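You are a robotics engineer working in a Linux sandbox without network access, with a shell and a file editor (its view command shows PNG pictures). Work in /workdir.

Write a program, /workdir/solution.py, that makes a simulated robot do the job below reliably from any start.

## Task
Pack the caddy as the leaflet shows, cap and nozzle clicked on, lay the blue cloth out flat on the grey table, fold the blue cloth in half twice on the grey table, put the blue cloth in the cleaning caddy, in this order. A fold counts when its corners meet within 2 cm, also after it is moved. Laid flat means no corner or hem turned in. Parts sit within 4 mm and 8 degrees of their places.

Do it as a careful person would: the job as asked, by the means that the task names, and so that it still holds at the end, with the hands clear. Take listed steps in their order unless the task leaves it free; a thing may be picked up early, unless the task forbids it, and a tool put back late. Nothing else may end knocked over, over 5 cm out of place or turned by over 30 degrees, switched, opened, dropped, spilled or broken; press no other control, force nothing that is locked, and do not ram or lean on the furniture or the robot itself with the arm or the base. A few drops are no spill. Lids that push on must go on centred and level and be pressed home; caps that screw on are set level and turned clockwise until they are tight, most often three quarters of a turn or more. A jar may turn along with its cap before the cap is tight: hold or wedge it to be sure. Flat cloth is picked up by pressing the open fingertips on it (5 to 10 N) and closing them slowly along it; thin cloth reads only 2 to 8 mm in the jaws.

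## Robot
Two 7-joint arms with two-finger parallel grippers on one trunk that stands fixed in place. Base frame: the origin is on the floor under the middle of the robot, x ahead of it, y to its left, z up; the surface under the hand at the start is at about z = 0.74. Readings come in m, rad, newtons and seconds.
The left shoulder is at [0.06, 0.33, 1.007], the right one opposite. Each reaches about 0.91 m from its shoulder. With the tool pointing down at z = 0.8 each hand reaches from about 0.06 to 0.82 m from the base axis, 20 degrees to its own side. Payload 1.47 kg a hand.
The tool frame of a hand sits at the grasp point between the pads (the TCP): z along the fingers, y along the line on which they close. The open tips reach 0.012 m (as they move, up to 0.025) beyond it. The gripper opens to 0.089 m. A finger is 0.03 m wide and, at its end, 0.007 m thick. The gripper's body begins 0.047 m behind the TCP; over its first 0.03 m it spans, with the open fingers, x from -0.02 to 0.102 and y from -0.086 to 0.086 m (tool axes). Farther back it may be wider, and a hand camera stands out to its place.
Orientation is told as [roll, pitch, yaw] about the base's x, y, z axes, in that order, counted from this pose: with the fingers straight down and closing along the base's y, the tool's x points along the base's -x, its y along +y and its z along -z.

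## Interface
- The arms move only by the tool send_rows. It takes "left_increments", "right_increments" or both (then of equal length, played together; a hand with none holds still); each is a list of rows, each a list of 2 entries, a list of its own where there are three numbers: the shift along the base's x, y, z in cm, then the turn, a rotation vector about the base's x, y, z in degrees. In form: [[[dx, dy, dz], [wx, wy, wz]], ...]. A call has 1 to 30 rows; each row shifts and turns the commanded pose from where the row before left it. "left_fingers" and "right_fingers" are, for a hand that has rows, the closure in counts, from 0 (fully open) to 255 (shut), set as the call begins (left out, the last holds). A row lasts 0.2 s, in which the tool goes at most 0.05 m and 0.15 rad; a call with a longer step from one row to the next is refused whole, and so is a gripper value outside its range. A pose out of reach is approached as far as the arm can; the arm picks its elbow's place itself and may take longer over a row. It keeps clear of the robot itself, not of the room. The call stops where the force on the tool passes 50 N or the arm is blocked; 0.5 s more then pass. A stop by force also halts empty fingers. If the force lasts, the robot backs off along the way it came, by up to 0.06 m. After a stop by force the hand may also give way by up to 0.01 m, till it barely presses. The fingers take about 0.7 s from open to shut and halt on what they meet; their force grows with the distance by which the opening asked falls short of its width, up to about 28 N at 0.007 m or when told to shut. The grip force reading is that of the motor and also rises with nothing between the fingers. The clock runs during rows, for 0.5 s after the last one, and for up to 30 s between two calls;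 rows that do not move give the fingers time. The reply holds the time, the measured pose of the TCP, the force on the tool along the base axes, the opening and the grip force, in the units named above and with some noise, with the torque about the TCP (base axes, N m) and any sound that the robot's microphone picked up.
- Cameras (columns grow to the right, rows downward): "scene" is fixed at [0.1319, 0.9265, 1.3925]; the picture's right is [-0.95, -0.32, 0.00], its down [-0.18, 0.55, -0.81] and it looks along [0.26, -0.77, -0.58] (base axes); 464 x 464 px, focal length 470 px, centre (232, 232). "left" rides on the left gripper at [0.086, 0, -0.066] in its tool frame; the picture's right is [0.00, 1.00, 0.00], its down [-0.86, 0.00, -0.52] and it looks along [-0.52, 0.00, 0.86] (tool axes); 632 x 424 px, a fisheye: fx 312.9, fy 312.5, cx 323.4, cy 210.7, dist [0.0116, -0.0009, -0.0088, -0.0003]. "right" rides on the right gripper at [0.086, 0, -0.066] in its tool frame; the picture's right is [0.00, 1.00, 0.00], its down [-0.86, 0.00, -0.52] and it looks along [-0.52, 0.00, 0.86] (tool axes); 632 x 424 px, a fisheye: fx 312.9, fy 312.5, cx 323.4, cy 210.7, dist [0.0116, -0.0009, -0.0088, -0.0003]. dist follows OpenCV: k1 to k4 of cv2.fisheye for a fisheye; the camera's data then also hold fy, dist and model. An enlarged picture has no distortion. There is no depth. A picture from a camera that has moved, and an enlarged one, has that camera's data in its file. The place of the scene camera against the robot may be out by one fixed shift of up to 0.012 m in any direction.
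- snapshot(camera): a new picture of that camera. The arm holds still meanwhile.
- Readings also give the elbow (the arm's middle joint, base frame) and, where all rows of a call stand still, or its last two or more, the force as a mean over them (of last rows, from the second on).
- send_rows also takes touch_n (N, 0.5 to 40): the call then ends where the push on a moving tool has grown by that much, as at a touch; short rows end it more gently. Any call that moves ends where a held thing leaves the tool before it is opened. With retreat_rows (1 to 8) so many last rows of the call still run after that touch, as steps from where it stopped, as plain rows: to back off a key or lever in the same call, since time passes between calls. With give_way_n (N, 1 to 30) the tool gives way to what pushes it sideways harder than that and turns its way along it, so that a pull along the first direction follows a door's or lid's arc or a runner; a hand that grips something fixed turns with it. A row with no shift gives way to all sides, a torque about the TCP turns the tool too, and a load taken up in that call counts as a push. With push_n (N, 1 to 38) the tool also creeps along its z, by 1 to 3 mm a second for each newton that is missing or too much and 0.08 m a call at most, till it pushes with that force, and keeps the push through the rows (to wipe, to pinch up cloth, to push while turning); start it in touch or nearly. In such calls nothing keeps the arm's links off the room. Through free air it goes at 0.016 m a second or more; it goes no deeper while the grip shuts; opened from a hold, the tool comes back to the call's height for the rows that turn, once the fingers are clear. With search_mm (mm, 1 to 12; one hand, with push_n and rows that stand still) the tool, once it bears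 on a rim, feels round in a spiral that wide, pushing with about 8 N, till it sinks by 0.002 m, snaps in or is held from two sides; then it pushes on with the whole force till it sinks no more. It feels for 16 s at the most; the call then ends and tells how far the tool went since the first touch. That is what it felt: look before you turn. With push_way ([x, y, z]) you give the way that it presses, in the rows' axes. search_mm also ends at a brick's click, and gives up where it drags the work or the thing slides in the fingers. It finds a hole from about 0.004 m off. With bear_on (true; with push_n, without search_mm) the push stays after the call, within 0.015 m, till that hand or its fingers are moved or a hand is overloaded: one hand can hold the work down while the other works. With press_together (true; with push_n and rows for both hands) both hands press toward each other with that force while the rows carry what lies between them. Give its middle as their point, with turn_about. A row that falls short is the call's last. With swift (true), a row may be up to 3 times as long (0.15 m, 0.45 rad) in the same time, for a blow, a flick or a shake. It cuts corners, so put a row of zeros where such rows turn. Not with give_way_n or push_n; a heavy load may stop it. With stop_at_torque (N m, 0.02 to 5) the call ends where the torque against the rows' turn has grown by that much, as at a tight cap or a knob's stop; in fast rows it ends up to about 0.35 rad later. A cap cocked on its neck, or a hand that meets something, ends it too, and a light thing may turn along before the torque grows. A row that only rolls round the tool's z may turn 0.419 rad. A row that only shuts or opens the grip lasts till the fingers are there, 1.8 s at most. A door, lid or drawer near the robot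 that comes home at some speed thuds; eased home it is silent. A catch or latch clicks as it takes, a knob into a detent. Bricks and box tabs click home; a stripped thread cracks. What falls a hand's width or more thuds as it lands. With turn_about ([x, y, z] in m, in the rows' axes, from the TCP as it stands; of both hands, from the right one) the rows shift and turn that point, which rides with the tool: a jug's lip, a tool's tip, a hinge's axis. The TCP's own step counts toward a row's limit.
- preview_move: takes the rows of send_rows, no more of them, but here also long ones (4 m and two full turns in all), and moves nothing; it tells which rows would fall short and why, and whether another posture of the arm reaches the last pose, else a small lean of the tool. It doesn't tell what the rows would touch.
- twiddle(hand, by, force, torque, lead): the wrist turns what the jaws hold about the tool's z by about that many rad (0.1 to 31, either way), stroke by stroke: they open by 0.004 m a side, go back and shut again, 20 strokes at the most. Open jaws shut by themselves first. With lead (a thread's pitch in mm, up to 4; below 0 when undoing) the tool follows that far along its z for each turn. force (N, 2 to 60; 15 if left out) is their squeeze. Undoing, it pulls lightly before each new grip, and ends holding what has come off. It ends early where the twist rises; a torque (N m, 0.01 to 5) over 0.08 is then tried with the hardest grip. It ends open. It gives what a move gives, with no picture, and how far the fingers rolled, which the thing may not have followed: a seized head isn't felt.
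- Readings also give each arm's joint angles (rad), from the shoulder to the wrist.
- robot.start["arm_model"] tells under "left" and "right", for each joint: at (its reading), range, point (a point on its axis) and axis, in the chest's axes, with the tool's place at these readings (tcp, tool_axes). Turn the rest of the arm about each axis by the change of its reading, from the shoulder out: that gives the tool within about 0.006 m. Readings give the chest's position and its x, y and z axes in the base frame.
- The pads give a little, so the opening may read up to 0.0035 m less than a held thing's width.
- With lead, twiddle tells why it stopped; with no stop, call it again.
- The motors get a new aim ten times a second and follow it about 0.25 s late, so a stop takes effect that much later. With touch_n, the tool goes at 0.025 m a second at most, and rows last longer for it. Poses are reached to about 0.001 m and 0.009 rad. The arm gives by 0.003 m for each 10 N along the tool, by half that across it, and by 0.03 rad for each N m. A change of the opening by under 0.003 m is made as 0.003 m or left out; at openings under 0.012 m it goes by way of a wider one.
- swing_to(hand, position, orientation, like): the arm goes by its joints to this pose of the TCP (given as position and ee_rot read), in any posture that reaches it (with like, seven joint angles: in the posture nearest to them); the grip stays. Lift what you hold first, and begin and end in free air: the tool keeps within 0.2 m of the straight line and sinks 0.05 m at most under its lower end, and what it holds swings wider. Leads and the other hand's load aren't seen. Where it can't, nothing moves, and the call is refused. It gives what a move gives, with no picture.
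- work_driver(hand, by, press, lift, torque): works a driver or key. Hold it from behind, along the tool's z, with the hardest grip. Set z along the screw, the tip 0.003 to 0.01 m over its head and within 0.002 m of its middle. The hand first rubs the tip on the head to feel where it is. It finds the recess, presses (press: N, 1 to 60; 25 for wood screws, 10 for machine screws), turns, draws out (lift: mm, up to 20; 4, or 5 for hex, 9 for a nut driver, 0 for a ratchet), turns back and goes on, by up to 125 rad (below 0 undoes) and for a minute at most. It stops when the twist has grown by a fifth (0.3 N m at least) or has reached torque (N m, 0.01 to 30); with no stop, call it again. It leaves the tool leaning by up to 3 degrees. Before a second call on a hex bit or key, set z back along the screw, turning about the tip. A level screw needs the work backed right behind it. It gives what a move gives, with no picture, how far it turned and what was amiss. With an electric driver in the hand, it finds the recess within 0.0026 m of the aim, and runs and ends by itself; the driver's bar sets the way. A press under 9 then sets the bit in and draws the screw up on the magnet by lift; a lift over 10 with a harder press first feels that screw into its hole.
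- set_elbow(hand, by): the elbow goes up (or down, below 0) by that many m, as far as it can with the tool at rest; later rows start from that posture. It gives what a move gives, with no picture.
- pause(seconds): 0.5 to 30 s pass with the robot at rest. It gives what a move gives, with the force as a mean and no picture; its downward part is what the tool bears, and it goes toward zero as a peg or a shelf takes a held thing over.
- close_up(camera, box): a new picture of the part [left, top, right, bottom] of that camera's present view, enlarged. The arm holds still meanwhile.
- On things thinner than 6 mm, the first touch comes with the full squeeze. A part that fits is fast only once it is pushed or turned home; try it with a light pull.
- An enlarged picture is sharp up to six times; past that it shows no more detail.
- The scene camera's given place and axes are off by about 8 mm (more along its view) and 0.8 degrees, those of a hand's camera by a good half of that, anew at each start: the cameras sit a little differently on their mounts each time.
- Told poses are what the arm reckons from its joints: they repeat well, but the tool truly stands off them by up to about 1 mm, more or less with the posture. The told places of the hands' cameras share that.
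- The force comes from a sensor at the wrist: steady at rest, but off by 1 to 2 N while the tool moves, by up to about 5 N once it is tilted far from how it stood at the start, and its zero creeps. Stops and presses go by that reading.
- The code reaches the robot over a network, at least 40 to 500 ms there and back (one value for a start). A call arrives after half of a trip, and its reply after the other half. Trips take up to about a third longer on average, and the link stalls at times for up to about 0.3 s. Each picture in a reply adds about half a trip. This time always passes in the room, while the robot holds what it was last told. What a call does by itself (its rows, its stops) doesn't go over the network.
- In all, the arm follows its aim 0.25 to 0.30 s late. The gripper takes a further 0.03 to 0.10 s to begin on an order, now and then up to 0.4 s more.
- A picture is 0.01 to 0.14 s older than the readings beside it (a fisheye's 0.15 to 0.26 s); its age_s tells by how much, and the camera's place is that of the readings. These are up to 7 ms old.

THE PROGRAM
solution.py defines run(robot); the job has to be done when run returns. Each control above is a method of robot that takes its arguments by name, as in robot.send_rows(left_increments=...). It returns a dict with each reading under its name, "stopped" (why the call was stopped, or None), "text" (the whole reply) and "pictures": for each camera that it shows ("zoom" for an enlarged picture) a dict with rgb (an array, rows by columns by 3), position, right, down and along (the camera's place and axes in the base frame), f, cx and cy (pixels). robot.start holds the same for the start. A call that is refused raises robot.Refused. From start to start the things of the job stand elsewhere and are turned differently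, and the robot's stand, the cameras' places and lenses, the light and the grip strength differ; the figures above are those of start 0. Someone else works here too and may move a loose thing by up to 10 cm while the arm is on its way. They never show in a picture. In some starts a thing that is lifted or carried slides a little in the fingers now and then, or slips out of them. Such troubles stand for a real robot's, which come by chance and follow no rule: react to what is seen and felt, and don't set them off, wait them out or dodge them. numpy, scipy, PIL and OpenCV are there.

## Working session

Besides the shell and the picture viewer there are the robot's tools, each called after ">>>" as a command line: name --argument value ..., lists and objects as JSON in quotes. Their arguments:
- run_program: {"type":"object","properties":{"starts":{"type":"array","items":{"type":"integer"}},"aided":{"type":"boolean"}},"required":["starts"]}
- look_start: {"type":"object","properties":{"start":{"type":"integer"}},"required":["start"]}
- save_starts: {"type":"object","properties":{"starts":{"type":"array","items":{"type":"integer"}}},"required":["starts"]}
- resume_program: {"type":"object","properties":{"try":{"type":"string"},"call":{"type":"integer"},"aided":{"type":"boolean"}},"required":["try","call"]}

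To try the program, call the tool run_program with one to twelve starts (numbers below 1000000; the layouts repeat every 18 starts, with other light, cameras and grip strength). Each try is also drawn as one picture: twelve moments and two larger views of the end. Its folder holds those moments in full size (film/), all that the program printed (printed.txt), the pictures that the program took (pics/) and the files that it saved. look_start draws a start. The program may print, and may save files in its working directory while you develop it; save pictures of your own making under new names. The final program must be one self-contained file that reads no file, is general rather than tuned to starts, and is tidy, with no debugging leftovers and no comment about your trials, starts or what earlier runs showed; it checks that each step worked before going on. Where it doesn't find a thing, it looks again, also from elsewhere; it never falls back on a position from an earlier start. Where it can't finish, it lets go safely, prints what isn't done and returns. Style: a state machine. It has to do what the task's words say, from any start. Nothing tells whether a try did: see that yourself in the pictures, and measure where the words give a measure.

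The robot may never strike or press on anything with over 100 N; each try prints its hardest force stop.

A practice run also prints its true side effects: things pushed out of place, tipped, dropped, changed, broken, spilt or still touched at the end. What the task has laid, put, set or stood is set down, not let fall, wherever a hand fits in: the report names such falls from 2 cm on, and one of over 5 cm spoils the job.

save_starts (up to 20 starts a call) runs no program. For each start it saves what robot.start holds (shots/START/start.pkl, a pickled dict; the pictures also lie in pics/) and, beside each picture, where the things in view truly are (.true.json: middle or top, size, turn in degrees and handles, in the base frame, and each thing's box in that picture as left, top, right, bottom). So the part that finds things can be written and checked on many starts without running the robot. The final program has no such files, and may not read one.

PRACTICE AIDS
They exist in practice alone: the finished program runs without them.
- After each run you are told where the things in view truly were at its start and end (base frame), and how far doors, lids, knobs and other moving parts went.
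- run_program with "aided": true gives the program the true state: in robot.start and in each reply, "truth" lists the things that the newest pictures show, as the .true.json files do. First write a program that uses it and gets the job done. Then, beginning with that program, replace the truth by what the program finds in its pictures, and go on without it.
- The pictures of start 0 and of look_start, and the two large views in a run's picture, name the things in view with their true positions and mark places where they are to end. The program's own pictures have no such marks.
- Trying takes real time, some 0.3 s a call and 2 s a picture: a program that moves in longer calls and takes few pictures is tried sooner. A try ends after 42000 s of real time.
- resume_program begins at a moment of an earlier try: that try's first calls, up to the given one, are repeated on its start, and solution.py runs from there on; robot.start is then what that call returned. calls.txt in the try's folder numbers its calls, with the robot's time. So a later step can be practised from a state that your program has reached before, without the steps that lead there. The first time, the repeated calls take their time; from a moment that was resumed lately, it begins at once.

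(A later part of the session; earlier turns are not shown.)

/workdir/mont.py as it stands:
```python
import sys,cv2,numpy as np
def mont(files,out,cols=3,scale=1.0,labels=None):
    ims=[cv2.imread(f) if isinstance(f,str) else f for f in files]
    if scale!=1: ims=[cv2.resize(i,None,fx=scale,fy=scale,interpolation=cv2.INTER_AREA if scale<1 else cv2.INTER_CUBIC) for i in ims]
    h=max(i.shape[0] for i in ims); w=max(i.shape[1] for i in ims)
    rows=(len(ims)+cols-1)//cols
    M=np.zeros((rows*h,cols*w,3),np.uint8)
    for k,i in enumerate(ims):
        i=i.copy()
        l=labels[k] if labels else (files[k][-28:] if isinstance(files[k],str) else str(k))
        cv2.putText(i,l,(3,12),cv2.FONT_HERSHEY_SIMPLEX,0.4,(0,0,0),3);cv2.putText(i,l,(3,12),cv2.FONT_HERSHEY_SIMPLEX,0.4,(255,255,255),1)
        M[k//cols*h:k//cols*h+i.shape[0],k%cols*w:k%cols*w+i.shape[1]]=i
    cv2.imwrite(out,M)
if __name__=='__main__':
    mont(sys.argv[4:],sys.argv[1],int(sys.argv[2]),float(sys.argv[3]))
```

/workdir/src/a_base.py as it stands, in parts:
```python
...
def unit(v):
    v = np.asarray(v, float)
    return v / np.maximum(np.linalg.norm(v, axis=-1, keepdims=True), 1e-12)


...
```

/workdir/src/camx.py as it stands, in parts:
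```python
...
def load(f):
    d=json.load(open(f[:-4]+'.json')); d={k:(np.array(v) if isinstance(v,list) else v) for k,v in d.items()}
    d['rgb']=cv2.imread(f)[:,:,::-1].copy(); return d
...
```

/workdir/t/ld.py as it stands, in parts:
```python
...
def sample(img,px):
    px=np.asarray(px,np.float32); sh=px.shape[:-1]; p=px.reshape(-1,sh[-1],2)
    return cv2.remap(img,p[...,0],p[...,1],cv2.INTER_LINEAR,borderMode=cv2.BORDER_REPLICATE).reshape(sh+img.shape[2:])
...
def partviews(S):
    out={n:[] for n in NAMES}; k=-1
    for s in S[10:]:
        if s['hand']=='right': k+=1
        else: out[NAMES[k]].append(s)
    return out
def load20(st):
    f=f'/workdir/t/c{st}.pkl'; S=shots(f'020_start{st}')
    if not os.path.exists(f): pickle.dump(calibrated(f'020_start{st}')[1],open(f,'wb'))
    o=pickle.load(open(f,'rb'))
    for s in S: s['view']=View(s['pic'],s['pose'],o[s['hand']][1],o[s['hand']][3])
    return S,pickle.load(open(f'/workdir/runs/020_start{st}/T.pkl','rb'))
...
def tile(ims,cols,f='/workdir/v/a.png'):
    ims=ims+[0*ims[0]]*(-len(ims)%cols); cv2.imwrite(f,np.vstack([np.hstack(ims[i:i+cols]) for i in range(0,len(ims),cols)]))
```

```bash
cd /workdir; cat exp/lib8.py; cat exp/rlib.py; cat exp/lib11.py; cat exp/e11.py
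```

```text
EDGE={0:(-80,-20),2:(-70,-5),3:(-60,-20),6:(-55,-10),7:(-78,-15),9:(-92,-22),10:(-105,-5),11:(-50,0),12:(-55,5),15:(-92,-25),16:(-60,5),17:(-75,-5)}
YC={0:-.08,2:.02,3:-.04,6:-.03,7:-.06,9:-.03,10:-.1,11:-.07,12:-.02,15:-.04,16:-.03,17:-.1}
SG={'left':1,'right':-1}; X=np.array([1.,0,0]); Y=np.array([0,1.,0])
IN={'left':tool_axes(-np.pi/2),'right':tool_axes(np.pi/2)}; OUT={'left':IN['right'],'right':IN['left']}
B=[None]
def corners(tag):
    t=truth('blue cloth'); C=np.array(t['own_corners'])
    say('   ',tag,t['own_corners'],'open',t['lies_open'],'top',t['top_z']); return C
def spread(C): return round(1000*max(np.linalg.norm((p-q)[:2]) for p in C for q in C))
def go(routes,step=.048,gaps=None,**k): return B[0].follow(B[0].through(routes,step),gaps,**k)
def press(hs,up=0,n=7):
    b=B[0]
    go({h:[(at_height(b.at(h),.7755+up),None)] for h in hs},0.03)
    go({h:[(at_height(b.at(h),.7675+up),None)]*3 for h in hs},push_n=n); show(b,'pressed',hs)
def pinch(hs,up=0,plain=False):
    b=B[0]; press(hs,up)
    if plain: go({h:[(b.at(h)+[0,0,.0005],None)]*2 for h in hs},gaps={h:0 for h in hs})
    else: b.still(hs,2,{h:0 for h in hs},push_n=7)
    show(b,'shut',hs)
def plough(hs,out,g,steps,up=0):
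    """out: outward direction; inner finger stays"""
    b=B[0]; press(hs,up)
    for k in range(1,steps):
        go({h:[(b.at(h)-out*g/steps/2,None)] for h in hs},gaps={h:g*(1-k/steps) for h in hs},push_n=7); show(b,'step',hs)
    b.still(hs,2,{h:0 for h in hs},push_n=7); show(b,'shut',hs)
def rel(hs,pts,d,step=.03,gaps=None):
    b=B[0]; go({h:[(at_height(b.at(h)+t*d,z),None) for t,z in pts] for h in hs},step,gaps)
def let_go(hs,d,run=.05,gap=.05):
    b=B[0]; go({h:[(b.at(h)+run*d,None),(b.at(h)+run*d+[0,0,.03],None)] for h in hs},.025,{h:gap for h in hs})
def leaning(R,out,deg): return turn(np.cross(UP,out)*np.radians(deg))@R
def lay_flat(robot):
    b=B[0]=Body(robot); s=START%18
    for h,y in(('left',.17),('right',-.22)): b.swing(h,np.array([.42,y,1.0]),tool_axes(0))
    a3,a2=np.radians(EDGE[s]); R={'left':tool_axes(a3),'right':tool_axes(a2)}
    hs=HANDS; C=np.array(truth('blue cloth',robot.start)['own_corners'])
    for g,f in((.04,.005),(.05,.01),(.06,.01)):
        inn=g/2-f
        P={'left':C[3]+.018*heading(a3)+inn*heading(a3-np.pi/2),'right':C[2]+.018*heading(a2)+inn*heading(a2+np.pi/2)}
        go({h:b.crossing(h,at_height(P[h],.83),R[h]) for h in hs},gaps={h:g for h in hs})
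        pinch(hs,plain=True); hs=[h for h in hs if b.gap(h)<.0005]
        if not hs: break
        go({h:[(b.at(h)+[0,0,.04],None)] for h in hs},gaps={h:.03 for h in hs}); C=corners('retry')
    yc=YC[s]
    go({h:[(b.at(h)+[0,0,.05],None),([.34,yc+SG[h]*.135,1.12],IN[h])] for h in HANDS},gaps={h:0 for h in HANDS}); show(b,'lifted')
    go({h:[([.34,yc+SG[h]*.175,1.12],None)] for h in HANDS},touch_n=2); show(b,'stretched'); corners('hang')
    if min(b.gap(h) for h in HANDS)<0.0003: raise Exception('dropped')
    w=(b.at('left')[1]-b.at('right')[1])/2-.002; xf=.595
    go({h:[([x,yc+SG[h]*w,z],None) for x,z in [(.23,1.12),(.24,1.085),(.29,1.045),(xf-.04,.82),(xf,.804)]] for h in HANDS},.035)
    let_go(HANDS,X)
    C=corners('FLAT'); say('sides',[round(float(np.linalg.norm(C[i]-C[(i+1)%4])),3) for i in range(4)])
    return b,yc,C
def best_line(C):
    """fold line that brings 0 on 3 and 1 on 2"""
    M=C.mean(0); e0=unit(at_height((C[1]+C[2])-(C[0]+C[3]),0))
    def res(p):
        e=heading(azimuth_of(e0)+p[0]); n=np.cross(UP,e); m=M+p[1]*n
        f=lambda q:q-2*((q-m)@n)*n
        return np.r_[(f(C[0])-C[3])[:2],(f(C[1])-C[2])[:2]]
    p=least_squares(res,[0,0]).x; e=heading(azimuth_of(e0)+p[0]); return M+p[1]*np.cross(UP,e),e
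def fold1(yc,C,d,ls=1.,gap=.04,x0=None):
    b=B[0]; L,Rr=(C[0]+C[3])/2,(C[1]+C[2])/2; m,e=best_line(C); n=np.cross(UP,e)
    L=L-ls*((L-m)@n)*n; Rr=Rr-ls*((Rr-m)@n)*n; e=unit(at_height(Rr-L,0))
    P={'left':L+.018*e,'right':Rr-.018*e}; R={'left':tool_axes(azimuth_of(e)),'right':tool_axes(azimuth_of(-e))}
    go({h:[(at_height(P[h],.82),R[h])] for h in HANDS},gaps={h:gap for h in HANDS}); pinch(HANDS,plain=True); corners('pinched')
    w=np.linalg.norm(b.at('left')-b.at('right'))/2; x0=x0 or (.27 if d>0 else .52)
    go({h:[(at_height(b.at(h),.94),None),([x0,yc+SG[h]*w,.945],IN[h])] for h in HANDS},.03,{h:0 for h in HANDS}); corners('hang')
    rel(HANDS,[(.01,.925),(.03,.905),(.16,.80),(.20,.79)],d*X,.025)
    let_go(HANDS,d*X)
    C=corners('FOLD1'); say('miss1',1000*(C[3]-C[0])[:2],1000*(C[2]-C[1])[:2]); return C
def tray_of(robot):
    cad=np.array(truth('cleaning caddy',robot.start)['centre']); tray=np.array([t for t in robot.start['truth'] if t['name']=='cleaning caddy' and 'top' in t][0]['top'])
    return tray,unit(at_height(cad-tray,0))
def look(h,c,az,half=110):
    b=B[0]; go({h:b.crossing(h,at_height(c-.02*heading(az),.90),tool_axes(az))},gaps={h:.088}); zoom(b,h,c,half)
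def m2_lay(hs,d,z=0.):
    rel(hs,[(.10,.905+z),(.16,.85+z),(.205,.80+z),(.23,.79+z)],d,.025)
def in_line(n,P,R,g):
    b=B[0]
    go({h:[(at_height(b.at(h),.90),None)]+b.crossing(h,[P[h][0],b.at(h)[1]+SG[h]*.03,.92],R[h]) for h in HANDS},gaps={h:g for h in HANDS})
    go({h:[(at_height(P[h],.88),R[h]),(at_height(P[h],.80),None)] for h in HANDS})
def carry(robot,diag,cg,depth=.006):
    b=B[0]; h='right'; C=corners('before carry')
    tray,holes=tray_of(robot); side=np.cross(UP,holes); m=C.mean(0)
    P=m-diag*(cg/2-depth-.015); best=None; arm=b.arms[h]
    for s1 in(1,-1):
        for s2 in(1,-1):
            d=unit(-holes+s2*side); a0=azimuth_of(s1*diag); a1=a0+azimuth_of(d)-azimuth_of(diag)
            R0,R1=tool_axes(a0),tool_axes(a1)
            score=min(arm.ease(at_height(P,.77),R0),arm.ease(at_height(tray-.15*d,1.0),R1),arm.ease(at_height(tray+.14*d,.8),R1))
            if score>0: score=min(score,.3)-.05*abs(arm.posture(at_height(P,.9),R0)[6]-arm.posture(at_height(tray,.9),R1)[6])+1
            if best is None or score>best[0]: best=(score,R0,R1,d,a0)
    score,R0,R1,d,a0=best; say('entry',d,score)
    go({h:b.crossing(h,at_height(P,.85),R0)},gaps={h:cg}); go({h:[(at_height(P,.81),None)]})
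    pinch([h],-.004); corners('pinched')
    go({h:[(b.at(h)+[0,0,.03],None),(at_height(b.at(h)-.08*diag,.91),None),(at_height(b.at(h)-.12*diag,1.04),None)]},.03,{h:0}); show(b,'up',[h]); corners('up')
    go({h:b.crossing(h,at_height(tray-.16*d,1.04),R1)},.035)
    go({h:[(at_height(tray+t*d,z),None) for t,z in[(-.16,1.0),(-.13,.975),(-.07,.94),(.07,.825),(.10,.808)]]},.025); show(b,'in',[h]); corners('in')
    let_go([h],d,.03,.055); go({h:[(b.at(h)+[0,0,.10],None)]})
    go({h:[(at_height(tray,.96),None)]},gaps={h:.088}); zoom(b,h,tray,190)
    C=corners('END'); say('spread3',spread(C),'centre',np.array(truth('blue cloth')['centre'])-tray)
def resume(robot):
    b=B[0]=Body(robot); _LAST[0]=robot.start; return b
def tip_pic(h,half=90,dy=0):
    B[0].call('close_up',camera=h,box=[323-half,300-half+dy,323+half,300+half+dy])
def two(tag,idx):
    C=np.array(truth('blue cloth')['own_corners']); say(tag,'t=%.1f'%B[0].reading['time_s'],*[mm(C[i]-[0,0,.74]) for i in idx],'top',mm(truth('blue cloth')['top_z']-.74),*['%s %s g%d Fz%.1f'%(h[0],mm(B[0].at(h)-[0,0,.74]),1000*B[0].gap(h),B[0].force(h)[2]) for h in WATCH]); return C
WATCH=['left']
def tip_len(g): return .0255-.0544+np.sqrt(.055**2-(g/2-.008)**2)
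def tcp_for(tip,R,g,side):
    """TCP that puts the pad's lower edge of the finger on that side (unit vector) at tip"""
    y=R[:,1]*np.sign(R[:,1]@side); return tip-R[:,2]*tip_len(g)-y*g/2
def tip_of(h,side):
    p,R=B[0].pose(h); g=B[0].gap(h); y=R[:,1]*np.sign(R[:,1]@side); return p+R[:,2]*tip_len(g)+y*g/2
def soft_pinch(hem,out,cam,g=.046,lean=5,stack=.004,final=.006,pic=None,off=.006):
    """hem: {hand: point on outermost hem}"""
    b=B[0]; hs=list(hem); R={h:leaning(tool_axes(azimuth_of(cam[h])),out,lean) for h in hs}
    P={h:tcp_for(at_height(hem[h]+off*out,.7406),R[h],g,out) for h in hs}
    go({h:b.crossing(h,P[h]+.06*UP,R[h]) for h in hs},gaps={h:g for h in hs})
    go({h:[(P[h]+.008*UP,None)] for h in hs})
    for h in hs: go({h:[(P[h]-.006*UP,None)]},.005,touch_n=1.5)
    z={h:tip_of(h,out)[2] for h in hs}; anchor={h:tip_of(h,-out) for h in hs}; say('touch z',mm(np.array(list(z.values()))*10-7.4))
    if pic: pic('touch')
    for gk,up in((g-.012,0),(g-.024,0),(g-.033,.002),(final,.003)):
        T={h:tcp_for(anchor[h],R[h],gk,-out) for h in hs}
        for h in hs: T[h][2]=tcp_for(at_height(anchor[h],z[h]+up),R[h],gk,out)[2]
        go({h:[(T[h],None)] for h in hs},gaps={h:gk for h in hs})
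        if pic: pic('g%d'%(1000*gk))
    return anchor
def plough2(hem,out,cam,g=.048,lean=4,steps=3,push=5,off=.005,final=0.):
    b=B[0]; hs=list(hem); R={h:leaning(tool_axes(azimuth_of(cam[h])),out,lean) for h in hs}
    P={h:tcp_for(at_height(hem[h]+off*out,.7403),R[h],g,out) for h in hs}
    go({h:[(at_height(b.at(h),.88),None)]+b.crossing(h,[P[h][0],b.at(h)[1]+(SG[h]*.03 if len(hs)>1 else 0),.90],R[h]) for h in hs},gaps={h:g for h in hs})
    go({h:[(P[h]+.09*UP,R[h]),(P[h]+.012*UP,None),(P[h]+.003*UP,None)] for h in hs})
    go({h:[(P[h]-.001*UP,None)]*3 for h in hs},push_n=push); show(b,'pressed',hs)
    for k in range(1,steps):
        go({h:[(b.at(h)-out*g/steps/2,None)] for h in hs},gaps={h:g*(1-k/steps) for h in hs},push_n=push); show(b,'step',hs)
    go({h:[(b.at(h)-out*(g/steps-.006)/2+.001*UP,None)]*2 for h in hs},gaps={h:final for h in hs}); show(b,'shut',hs)
def fold_m1(yc,C,xo=.49):
    b=B[0]; gap=.04; inn=.015; e=unit(at_height(C[2]-C[3],0)); n=np.cross(e,UP)
    m,f=best_line(C); nn=np.cross(UP,f); e0=unit(at_height(C[1]-C[0],0)); o0=np.cross(e0,UP)
    aim={h:[(C[i]-2*((C[i]-m)@nn)*nn-C[j])@v for v in(o0,e0)] for h,i,j in(('left',3,0),('right',2,1))}; say('aim',mm(list(aim.values())).tolist())
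    P={'left':C[3]+.018*e+inn*n,'right':C[2]-.018*e+inn*n}; R={'left':tool_axes(azimuth_of(e)),'right':tool_axes(azimuth_of(-e))}
    go({h:[(at_height(P[h],.80),R[h])] for h in HANDS},gaps={h:gap for h in HANDS}); pinch(HANDS,plain=True); corners('pinched')
    w=np.linalg.norm(b.at('left')-b.at('right'))/2
    go({h:[(b.at(h)+[0,0,.03],None),([.52,yc+SG[h]*w,1.0],IN[h]),([xo,yc+SG[h]*w,1.125],None)] for h in HANDS},.04,{h:0 for h in HANDS})
    rel(HANDS,[(0,1.118),(.01,1.085),(.06,1.045),(.20,.915),(.16,.885),(.12,.845)],-X,.03); show(b,'over'); C=corners('over')
    e2=unit(at_height(C[1]-C[0],0)); o=np.cross(UP,e2)
    T={h:C[j]+aim[h][0]*o+aim[h][1]*e2 for h,j in(('left',0),('right',1))}; e3=unit(at_height(T['right']-T['left'],0)); o=np.cross(UP,e3); mid=(T['left']+T['right'])/2
    A={h:mid-SG[h]*w*e3-.041*o for h in HANDS}; R={'left':tool_axes(azimuth_of(e3)),'right':tool_axes(azimuth_of(-e3))}
    go({h:[(at_height(A[h]-.012*o,.825),R[h]),(at_height(A[h],.81),None)] for h in HANDS},.02); corners('held')
    let_go(HANDS,o); C=corners('FOLD1'); say('miss1',mm(C[3]-C[0]),mm(C[2]-C[1])); return C
def take_end(C1,g=.048):
    b=B[0]; A_,B_=(C1[0]+C1[3])/2,(C1[1]+C1[2])/2; e=unit(at_height(A_-B_,0)); o=np.cross(e,UP)
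    E=A_+e*abs((C1[0]-C1[3])@e)/2-o*abs((C1[0]-C1[3])@o)/2
    plough2({'left':E-.014*o,'right':E-.141*o},e,{'left':o,'right':-o},g); corners('pinched')
    return e,o,(b.at('left')-A_)@o,(A_-tip_of('left',-e))@e
def arc_pass(T,R,e,pts,g=.04):
    go({h:[(tcp_for(T[h]-t*e+z*UP,R[h],g,e),None) for t,z in pts] for h in T},.012)
ARC=[(.005,.006),(.011,.011),(.019,.013)]
def fold_s1(C1,kind,z0,extra):
    b=B[0]; e,o,lat,dep=take_end(C1); say('depth',mm(dep),'lat',mm(lat))
    P={h:b.at(h) for h in HANDS}; R={h:b.pose(h)[1] for h in HANDS}
    def target(C): return {h:at_height((C[1]+C[2])/2+(dep+extra)*e+lat*o+P[h]-P['left'],.766) for h in HANDS}
    A=target(C1); H=.175-dep-.015; arc=lambda h,s,z:(at_height(P[h]+s*(A[h]-P[h]),.767+z),None)
    go({h:[arc(h,.02,.02),arc(h,.2,.75*H),arc(h,.5,H),arc(h,.8,.62*H)] for h in HANDS},.025,{h:0 for h in HANDS})
    b.call('set_elbow',hand='left',by=.15); show(b,'over'); say('joints',b.joints('left'),b.reading['left_elbow'])
    A=target(corners('over')); T={h:at_height(A[h]+.003*e,.748+z0) for h in HANDS}
    go({h:[(tcp_for(T[h]+.012*e+.015*UP,R[h],.005,e),None),(tcp_for(T[h],R[h],.005,e),None)] for h in HANDS},.02); show(b,'down'); rep('held')
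    if kind in 'AB':
        for g in(.018,.030,.040): go({h:[(tcp_for(T[h],R[h],g,e),None)] for h in HANDS},gaps={h:g for h in HANDS})
        rep('opened')
        arc_pass(T,R,e,ARC+([(.029,.010),(.040,.003-z0),(.054,.003-z0),(.058,.03)] if kind=='A' else [(.045,.012),(.05,.03)]))
    else: go({h:[(b.at(h)-.065*e,None),(b.at(h)-.07*e+.03*UP,None)] for h in HANDS},.02,{h:.03 for h in HANDS})
    C=rep('PASS1'); tip_pic('left',150,-60)
    if kind!='A':
        T={h:at_height((C[1]+C[2])/2+.05*e+lat*o+P[h]-P['left'],.752) for h in HANDS}
        go({h:[(tcp_for(T[h]+.03*UP,R[h],.04,e),None)] for h in HANDS},gaps={h:.04 for h in HANDS})
        arc_pass(T,R,e,[(0,0),(.015,0),(.022,.005),(.030,.008),(.040,.004),(.050,-.001),(.064,-.001),(.068,.03)]); rep('PASS2'); tip_pic('left',150,-60)
    return -e,o
def fold_s2(C1,drag,zd,crease):
    b=B[0]
    if crease:
        A_,B_=(C1[0]+C1[3])/2,(C1[1]+C1[2])/2; e=unit(at_height(A_-B_,0)); o=np.cross(e,UP)
        for s in(.13,.055):
            Q={'left':A_-.165*o-(.175-s)*e,'right':B_-.165*o+(.175-s)*e}
            go({h:[(at_height(b.at(h),.81),None),(at_height(Q[h],.81),OUT[h] if 0 else None),(at_height(Q[h],.770),None)] for h in HANDS},gaps={h:0 for h in HANDS}) if s>.1 else None
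        go({h:[(at_height(b.at(h),.82),None)] for h in HANDS}); C1=corners('creased')
    e,o,lat,dep=take_end(C1); say('depth',mm(dep),'lat',mm(lat))
    P={h:b.at(h) for h in HANDS}; R={'left':tool_axes(azimuth_of(o)),'right':tool_axes(azimuth_of(-o))}
    go({h:[(P[h]+.03*UP,None),(at_height(P[h]-.08*e,.98),R[h]),(at_height(P[h]-.06*e,1.08),None),(at_height(P[h]+.01*e,1.115),None)] for h in HANDS},.035,{h:0 for h in HANDS}); corners('hang')
    lag={1.03:.085,1.0:.125}[zd]
    rel(HANDS,[(.01,1.08),(.05,1.045),(lag,zd),(lag+drag,zd)],-e,.025); corners('dragged')
    b.call('set_elbow',hand='left',by=.15)
    rel(HANDS,[(.20-lag,.915),(.16-lag,.885),(.12-lag,.85)],-e,.03); show(b,'over'); C=corners('over'); tip_pic('left',205,-90)
    A={h:(C[1]+C[2])/2-(dep+.004)*e+lat*o+P[h]-P['left'] for h in HANDS}
    go({h:[(at_height(A[h]-.012*e,.83),None),(at_height(A[h],.815),None)] for h in HANDS},.02); rep('held')
    let_go(HANDS,e); rep('PASS1'); tip_pic('left',205,-90)
    return e,o
def leave():
    b=B[0]
    go({'right':[(b.at('right')+[-.02,0,.08],None)],'left':[(b.at('left')+[.02,0,.08],None)]},gaps={h:.085 for h in HANDS})
    go({'left':[([b.at('left')[0],.33,1.0],None)],'right':[([b.at('right')[0],min(-.1,b.at('right')[1]),.92],None)]})
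def carry3(robot,diag,cg,depth,final):
    b=B[0]; h='right'; C=corners('before carry')
    tray,holes=tray_of(robot); side=np.cross(UP,holes); m=C.mean(0)
    P=m-diag*depth; best=None; arm=b.arms[h]
    for s1 in(1,-1):
        for s2 in(1,-1):
            d=unit(-holes+s2*side); a0=azimuth_of(s1*diag); a1=a0+azimuth_of(d)-azimuth_of(diag)
            R0,R1=tool_axes(a0),tool_axes(a1)
            score=min(arm.ease(at_height(P,.77),R0),arm.ease(at_height(P,.9),R0),arm.ease(at_height(tray-.15*d,1.0),R1),arm.ease(at_height(tray+.14*d,.8),R1))
            if score>0: score=min(score,.3)-.05*abs(arm.posture(at_height(P,.9),R0)[6]-arm.posture(at_height(tray,.9),R1)[6])+1
            if best is None or score>best[0]: best=(score,R0,R1,d,a0)
    score,R0,R1,d,a0=best; say('entry',d,score)
    go({h:b.crossing(h,at_height(P,.85),R0)},gaps={h:cg}); z=.7403+tip_len(cg)
    go({h:[(at_height(P,z+.012),None),(at_height(P,z+.003),None)]}); go({h:[(at_height(P,z-.001),None)]*3},push_n=5); show(b,'pressed',[h])
    b.still([h],2,{h:final},push_n=5); show(b,'shut',[h]); rep('pinched')
    go({h:[(b.at(h)+[0,0,.03],None),(at_height(b.at(h)-.08*diag,.91),None),(at_height(b.at(h)-.12*diag,1.04),None)]},.03); show(b,'up',[h]); rep('up')
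    go({h:b.crossing(h,at_height(tray-.16*d,1.04),R1)},.035); tf=.127-depth+.005
    go({h:[(at_height(tray+t*d,z),None) for t,z in[(-.16,1.0),(-.13,.975),(-.07,.94),(tf-.03,.825),(tf,.80)]]},.025); show(b,'in',[h]); rep('in')
    let_go([h],d,.01,.06); go({h:[(b.at(h)+[0,0,.05],None)]}); C=rep('END'); tip_pic(h,205,-90)
    Q=C.mean(0)-.016*d
    go({h:[(at_height(Q,.82),None),(at_height(Q,.777),None),(at_height(Q,.777),None),(at_height(Q,.87),None)]},.02,{h:0}); rep('ENDPAT'); tip_pic(h,205,-90)
VAR={9:('A',.002,0,(.07,.014,0)),27:('B',.002,0,(.08,.02,0)),45:('C',.003,0,(.085,.024,.008)),
     16:('A',.005,0,(.08,.02,.008)),34:('B',.005,0,(.085,.024,0)),52:('C',.006,0,(.07,.014,.008)),
     10:('S',.05,1.03,0,(.07,.014,0)),28:('S',.09,1.03,0,(.08,.02,0)),46:('S',.07,1.0,0,(.085,.024,.008)),
     7:('S',.09,1.0,0,(.08,.02,.008)),25:('S',.07,1.03,1,(.085,.024,0)),43:('S',.07,1.0,1,(.07,.014,.008))}
def experiment(robot):
    v=VAR[START]; say('layout',START%18,v)
    b,yc,C=lay_flat(robot); C=fold_m1(yc,C)
    end,o=fold_s2(C,*v[1:4]) if v[0]=='S' else fold_s1(C,*v[:3])
    leave(); C=rep('FOLD2')
    if spread(C)<45: carry3(robot,unit(end+o),*v[-1])
```

```bash
cd /workdir; cat > t/lay.py <<'EOF'
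import json,glob,numpy as np
for s in range(18):
    T={}
    for f in glob.glob(f'shots/{s}/**/*.true.json',recursive=True):
        d=json.load(open(f)); d=d if isinstance(d,list) else d.get('things',d)
        for t in d:
            if isinstance(t,dict) and 'centre' in t: T[t['name']]=t
    line='%2d'%s
    for n in('screen spray','air blower','spray cap','blower nozzle','keyboard brush'):
        t=T.get(n)
        line+=' |%s '%n.split()[1][:3]+('%.2f %.2f %.3f t%d'%(*t['centre'],t['tilt']) if t else '?')
    for n in T:
        if 'board' in n and 'brush' not in n or n=='cleaning caddy': line+=' |%s %.2f %.2f y%d'%(n[-5:],*T[n]['centre'][:2],T[n]['yaw'])
    print(line)
print(list(T)); print(T['blower nozzle']); print(T['cleaning caddy'])
EOF
python3 t/lay.py; ls runs/020_start9/pics | head -40
```

```text
 0 |spr 0.52 0.17 0.758 t90 |blo 0.54 0.32 0.805 t0 |cap 0.35 0.21 0.773 t0 |noz 0.44 0.31 0.764 t100 |bru 0.40 0.25 0.802 t0 |caddy 0.47 -0.43 y90 |board 0.40 0.25 y-66
 1 |spr 0.61 0.46 0.759 t90 |blo 0.64 0.31 0.805 t0 |cap 0.36 0.30 0.773 t0 |noz 0.35 0.39 0.746 t100 |bru 0.49 0.34 0.802 t0 |caddy 0.45 -0.32 y-135 |board 0.49 0.34 y-87
 2 |spr 0.45 0.28 0.811 t0 |blo 0.52 0.43 0.766 t83 |cap 0.21 0.20 0.755 t180 |noz 0.34 0.32 0.764 t100 |bru 0.39 0.29 0.802 t0 |caddy 0.47 -0.37 y159 |board 0.39 0.29 y-82
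 3 |spr 0.47 0.21 0.811 t0 |blo 0.56 0.24 0.805 t0 |cap 0.30 0.25 0.773 t0 |noz 0.34 0.19 0.746 t100 |bru 0.42 0.25 0.802 t0 |caddy 0.47 -0.45 y127 |board 0.42 0.25 y-102
 4 |spr 0.46 0.40 0.811 t0 |blo 0.52 0.29 0.766 t83 |cap 0.22 0.46 0.754 t90 |noz 0.41 0.35 0.746 t100 |bru 0.40 0.40 0.802 t0 |caddy 0.43 -0.29 y151 |board 0.40 0.40 y-94
 5 |spr 0.56 0.25 0.758 t90 |blo 0.53 0.46 0.766 t83 |cap 0.34 0.38 0.773 t0 |noz 0.20 0.31 0.746 t100 |bru 0.39 0.35 0.802 t0 |caddy 0.42 -0.35 y25 |board 0.39 0.35 y-86
 6 |spr 0.58 0.34 0.811 t0 |blo 0.63 0.22 0.766 t83 |cap 0.35 0.33 0.754 t90 |noz 0.53 0.31 0.764 t100 |bru 0.48 0.29 0.802 t0 |caddy 0.46 -0.43 y-161 |board 0.48 0.29 y-76
 7 |spr 0.43 0.36 0.811 t0 |blo 0.68 0.25 0.805 t0 |cap 0.38 0.33 0.773 t0 |noz 0.60 0.27 0.764 t100 |bru 0.53 0.31 0.802 t0 |caddy 0.43 -0.50 y35 |board 0.53 0.31 y-101
 8 |spr 0.31 0.27 0.811 t0 |blo 0.61 0.16 0.766 t83 |cap 0.42 0.34 0.755 t180 |noz 0.27 0.30 0.764 t100 |bru 0.39 0.25 0.802 t0 |caddy 0.45 -0.36 y-143 |board 0.39 0.25 y-106
 9 |spr 0.33 0.29 0.811 t0 |blo 0.54 0.24 0.766 t83 |cap 0.41 0.25 0.754 t90 |noz 0.55 0.43 0.754 t72 |bru 0.46 0.33 0.802 t0 |caddy 0.48 -0.42 y75 |board 0.46 0.33 y-73
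10 |spr 0.30 0.39 0.758 t90 |blo 0.63 0.14 0.766 t83 |cap 0.47 0.42 0.755 t180 |noz 0.54 0.23 0.746 t100 |bru 0.52 0.30 0.802 t0 |caddy 0.45 -0.50 y4 |board 0.52 0.30 y-108
11 |spr 0.58 0.21 0.758 t90 |blo 0.52 0.43 0.766 t83 |cap 0.26 0.22 0.754 t90 |noz 0.33 0.28 0.764 t100 |bru 0.42 0.30 0.802 t0 |caddy 0.45 -0.47 y-26 |board 0.42 0.30 y-81
12 |spr 0.57 0.43 0.759 t90 |blo 0.73 0.20 0.766 t83 |cap 0.65 0.32 0.773 t0 |noz 0.42 0.27 0.746 t100 |bru 0.51 0.30 0.802 t0 |caddy 0.45 -0.43 y46 |board 0.51 0.30 y-100
13 |spr 0.36 0.15 0.759 t90 |blo 0.53 0.30 0.805 t0 |cap 0.45 0.31 0.773 t0 |noz 0.35 0.27 0.764 t100 |bru 0.38 0.28 0.802 t0 |caddy 0.45 -0.35 y119 |board 0.38 0.28 y-84
14 |spr 0.44 0.26 0.758 t90 |blo 0.56 0.32 0.805 t0 |cap 0.48 0.44 0.754 t90 |noz 0.55 0.42 0.746 t100 |bru 0.42 0.37 0.802 t0 |caddy 0.46 -0.30 y121 |board 0.42 0.37 y-98
15 |spr 0.37 0.28 0.811 t0 |blo 0.64 0.23 0.805 t0 |cap 0.44 0.33 0.754 t90 |noz 0.42 0.22 0.764 t100 |bru 0.49 0.25 0.802 t0 |caddy 0.44 -0.43 y-82 |board 0.49 0.25 y-96
16 |spr 0.45 0.30 0.811 t0 |blo 0.24 0.43 0.766 t83 |cap 0.26 0.28 0.773 t0 |noz 0.34 0.34 0.764 t100 |bru 0.39 0.30 0.802 t0 |caddy 0.45 -0.45 y39 |board 0.39 0.30 y-95
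17 |spr 0.39 0.13 0.758 t90 |blo 0.49 0.37 0.766 t83 |cap 0.47 0.24 0.773 t0 |noz 0.40 0.30 0.764 t100 |bru 0.38 0.27 0.802 t0 |caddy 0.43 -0.47 y94 |board 0.38 0.27 y-92
['cleaning caddy', 'screen spray', 'keyboard brush', 'air blower', 'spray cap', 'blower nozzle', 'blue cloth', 'parts board', 'teal t-shirt', 'returns basket']
{'name': 'blower nozzle', 'centre': [0.396, 0.301, 0.764], 'size': [0.015, 0.015, 0.046], 'yaw': -120.0, 'tilt': 100, 'foot_top_z': [0.751, 0.777], 'box': [514, 112, 531, 149]}
{'name': 'cleaning caddy', 'centre': [0.434, -0.47, 0.755], 'size': [0.246, 0.31, 0.03], 'yaw': 94.0, 'tilt': 0, 'foot_top_z': [0.74, 0.77], 'box': [-29, 31, 132, 249]}
000_left.json
000_left.png
000_right.json
000_right.png
000_scene.json
000_scene.png
004_left.json
004_left.png
005_right.json
005_right.png
008_left.json
008_left.png
009_right.json
009_right.png
013_zoom.json
013_zoom.png
014_zoom.json
014_zoom.png
015_zoom.json
015_zoom.png
016_zoom.json
016_zoom.png
017_zoom.json
017_zoom.png
018_zoom.json
018_zoom.png
021_zoom.json
021_zoom.png
022_zoom.json
022_zoom.png
026_zoom.json
026_zoom.png
030_zoom.json
030_zoom.png
031_zoom.json
031_zoom.png
034_zoom.json
034_zoom.png
038_zoom.json
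038_zoom.png
```

```bash
cd /workdir; python3 mont.py v/a.png 3 1 runs/020_start{1,5,6,9,12,16}/pics/004_left.png 2>/dev/null || (ls runs/020_start1/pics | sed -n 7,10p)
```

```text
(no output)
```

View /workdir/v/a.png

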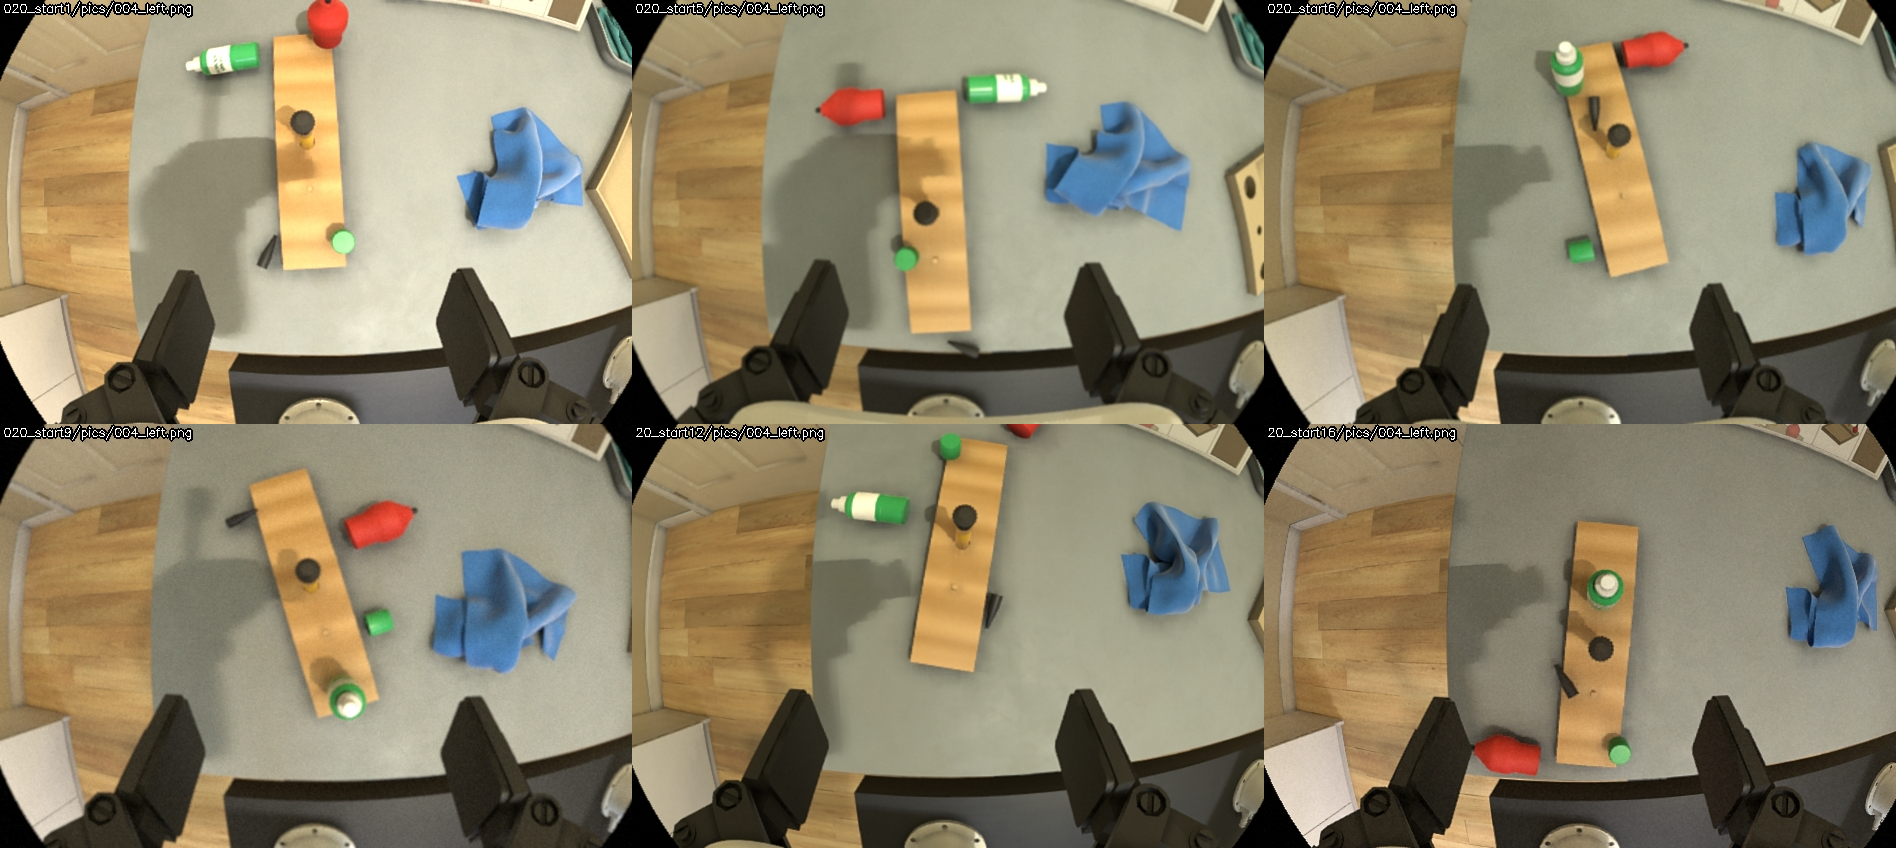

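```bash
cd /workdir; cat > t/q1.py <<'EOF'
exec(open('/workdir/t/ld.py').read())
ims=[]
for st in (1,4,9,10,12,14,5,2):
    S,T=load20(st); s=partviews(S)['blower nozzle'][0]; ims.append(cv2.resize(s['pic']['rgb'][:,:,::-1],(380,380)))
for st in (1,4,9,10):
    S,T=load20(st); s=partviews(S)['keyboard brush'][-1]; ims.append(cv2.resize(s['pic']['rgb'][:,:,::-1],(380,380)))
tile(ims,4)
EOF
python3 t/q1.py; python3 mont.py v/b.png 3 1 runs/020_start{12,10,6,14,1,8}/pics/008_left.png
```

```text
[ WARN:0@0.020] global loadsave.cpp:275 findDecoder imread_('runs/020_start10/pics/008_left.png'): can't open/read file: check file path/integrity
[ WARN:0@0.020] global loadsave.cpp:275 findDecoder imread_('runs/020_start6/pics/008_left.png'): can't open/read file: check file path/integrity
[ WARN:0@0.020] global loadsave.cpp:275 findDecoder imread_('runs/020_start14/pics/008_left.png'): can't open/read file: check file path/integrity
[ WARN:0@0.020] global loadsave.cpp:275 findDecoder imread_('runs/020_start1/pics/008_left.png'): can't open/read file: check file path/integrity
[ WARN:0@0.020] global loadsave.cpp:275 findDecoder imread_('runs/020_start8/pics/008_left.png'): can't open/read file: check file path/integrity
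Traceback (most recent call last):
  File "/workdir/mont.py", line 15, in <module>
    mont(sys.argv[4:],sys.argv[1],int(sys.argv[2]),float(sys.argv[3]))
    ~~~~^^^^^^^^^^^^^^^^^^^^^^^^^^^^^^^^^^^^^^^^^^^^^^^^^^^^^^^^^^^^^^
  File "/workdir/mont.py", line 5, in mont
    h=max(i.shape[0] for i in ims); w=max(i.shape[1] for i in ims)
  File "/workdir/mont.py", line 5, in <genexpr>
    h=max(i.shape[0] for i in ims); w=max(i.shape[1] for i in ims)
          ^^^^^^^
AttributeError: 'NoneType' object has no attribute 'shape'
```

View /workdir/v/a.png

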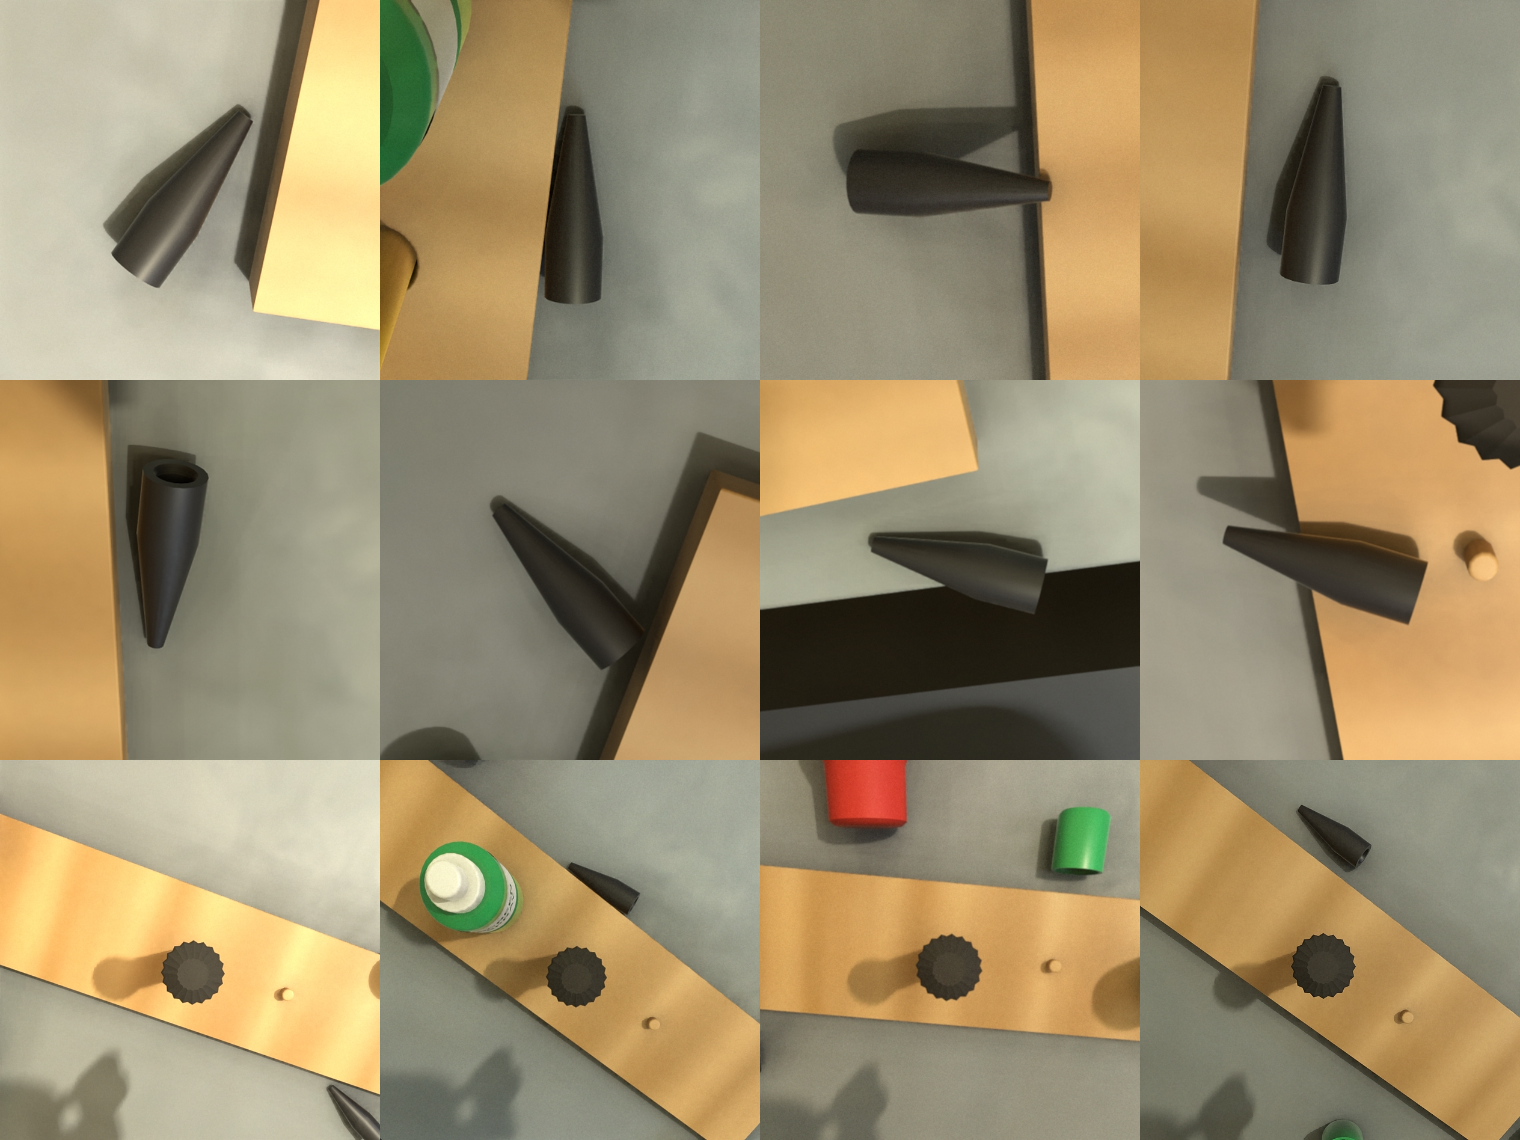

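View /workdir/v/b.png

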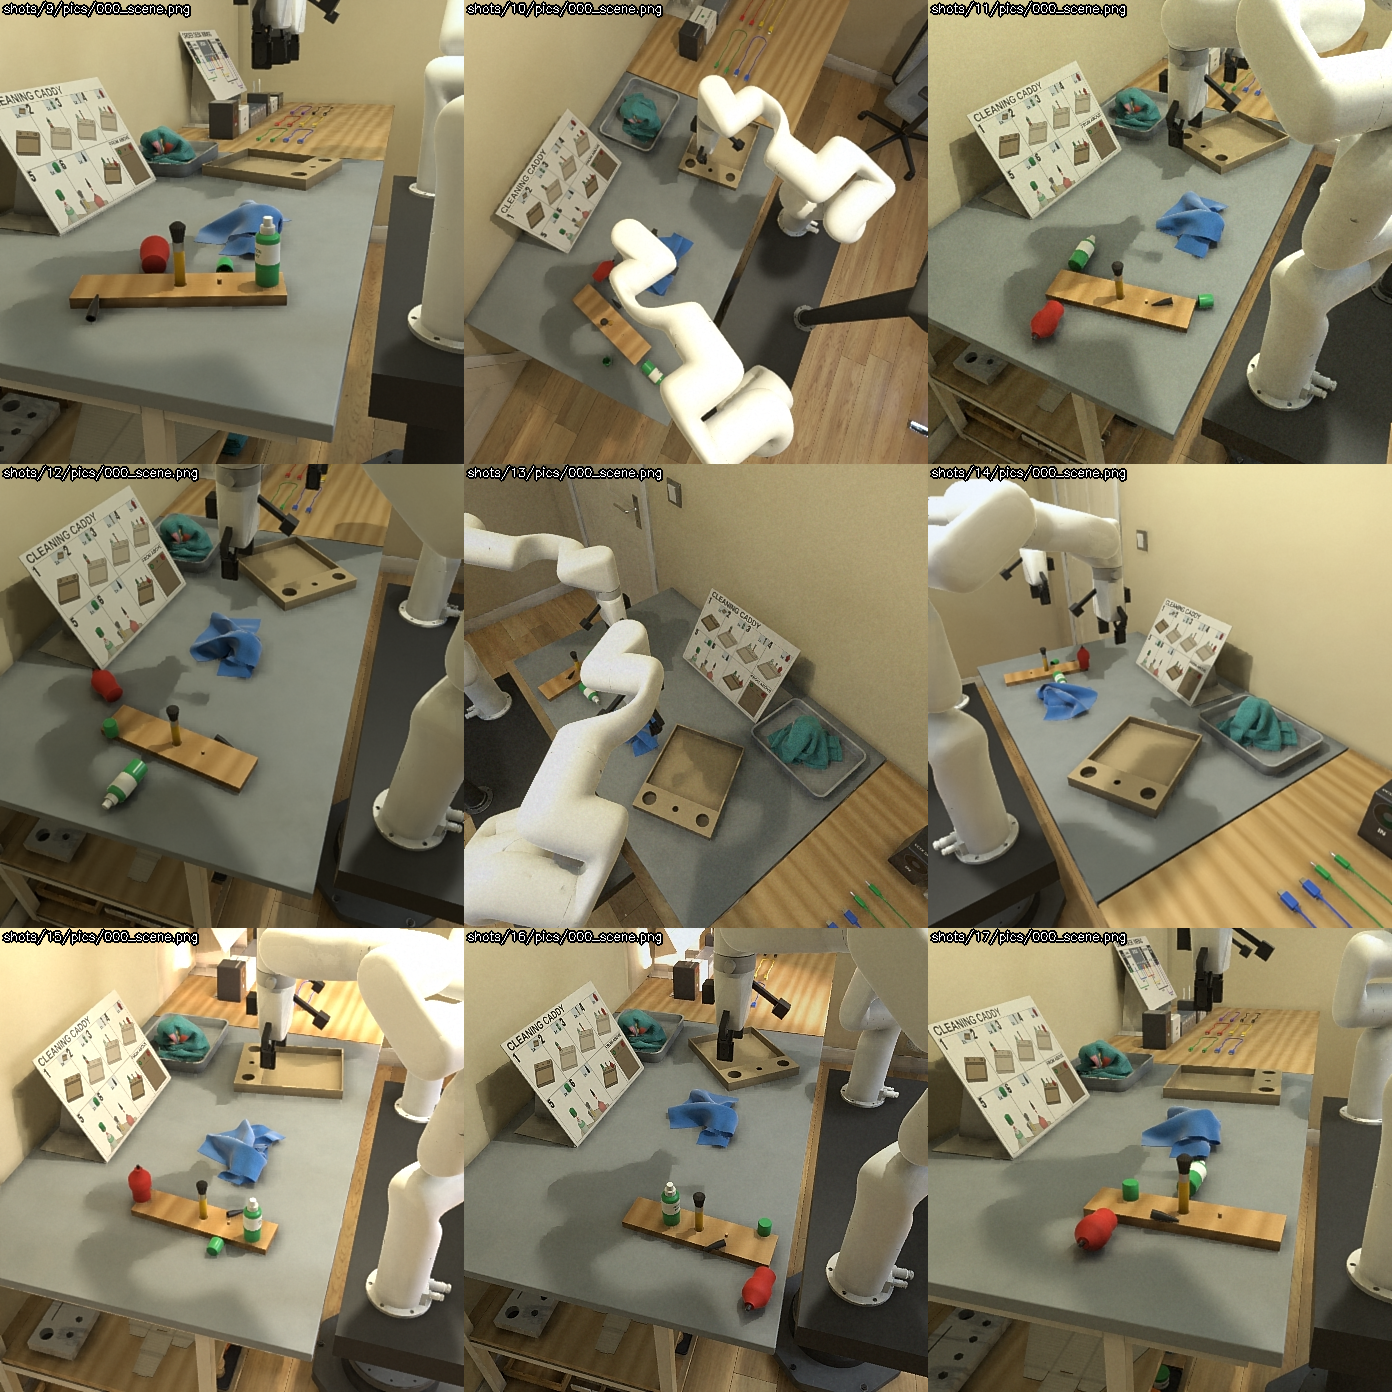

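```bash
cd /workdir; cat > t/q2.py <<'EOF'
exec(open('/workdir/t/ld.py').read())
ims=[]
G=np.dstack([*np.meshgrid(np.arange(.1,1.0,.003),np.arange(.7,-.8,-.003)),np.zeros((500,300))+.74])
for st in (12,10,6,14,1,8,5,9):
    S,T=load20(st); vs=[s['view'] for s in S[:4]]; best=np.zeros(G.shape[:2]); im=np.zeros(G.shape,np.float32)
    for v in vs:
        c=v.sample(v.rgb,G); w=np.nan_to_num(1-v.sample(v.fingers,G))>.9; w=w*unit(v.origin-G)[...,2]**3
        im[w>best]=c[w>best]; best=np.maximum(best,w)
    im=np.uint8(np.clip(im*140,0,255))[:,:,::-1].copy()
    for x in np.arange(.2,1,.1): cv2.line(im,(int((x-.1)/.003),0),(int((x-.1)/.003),500),(255,255,255) if abs(x-.7)>.01 else (0,0,255),1)
    for y in np.arange(-.6,.7,.2): cv2.line(im,(0,int((.7-y)/.003)),(300,int((.7-y)/.003)),(255,255,255) if abs(y)>.01 else (0,0,255),1)
    ims.append(im)
tile(ims,4)
EOF
python3 t/q2.py
```

```text
(no output)
```

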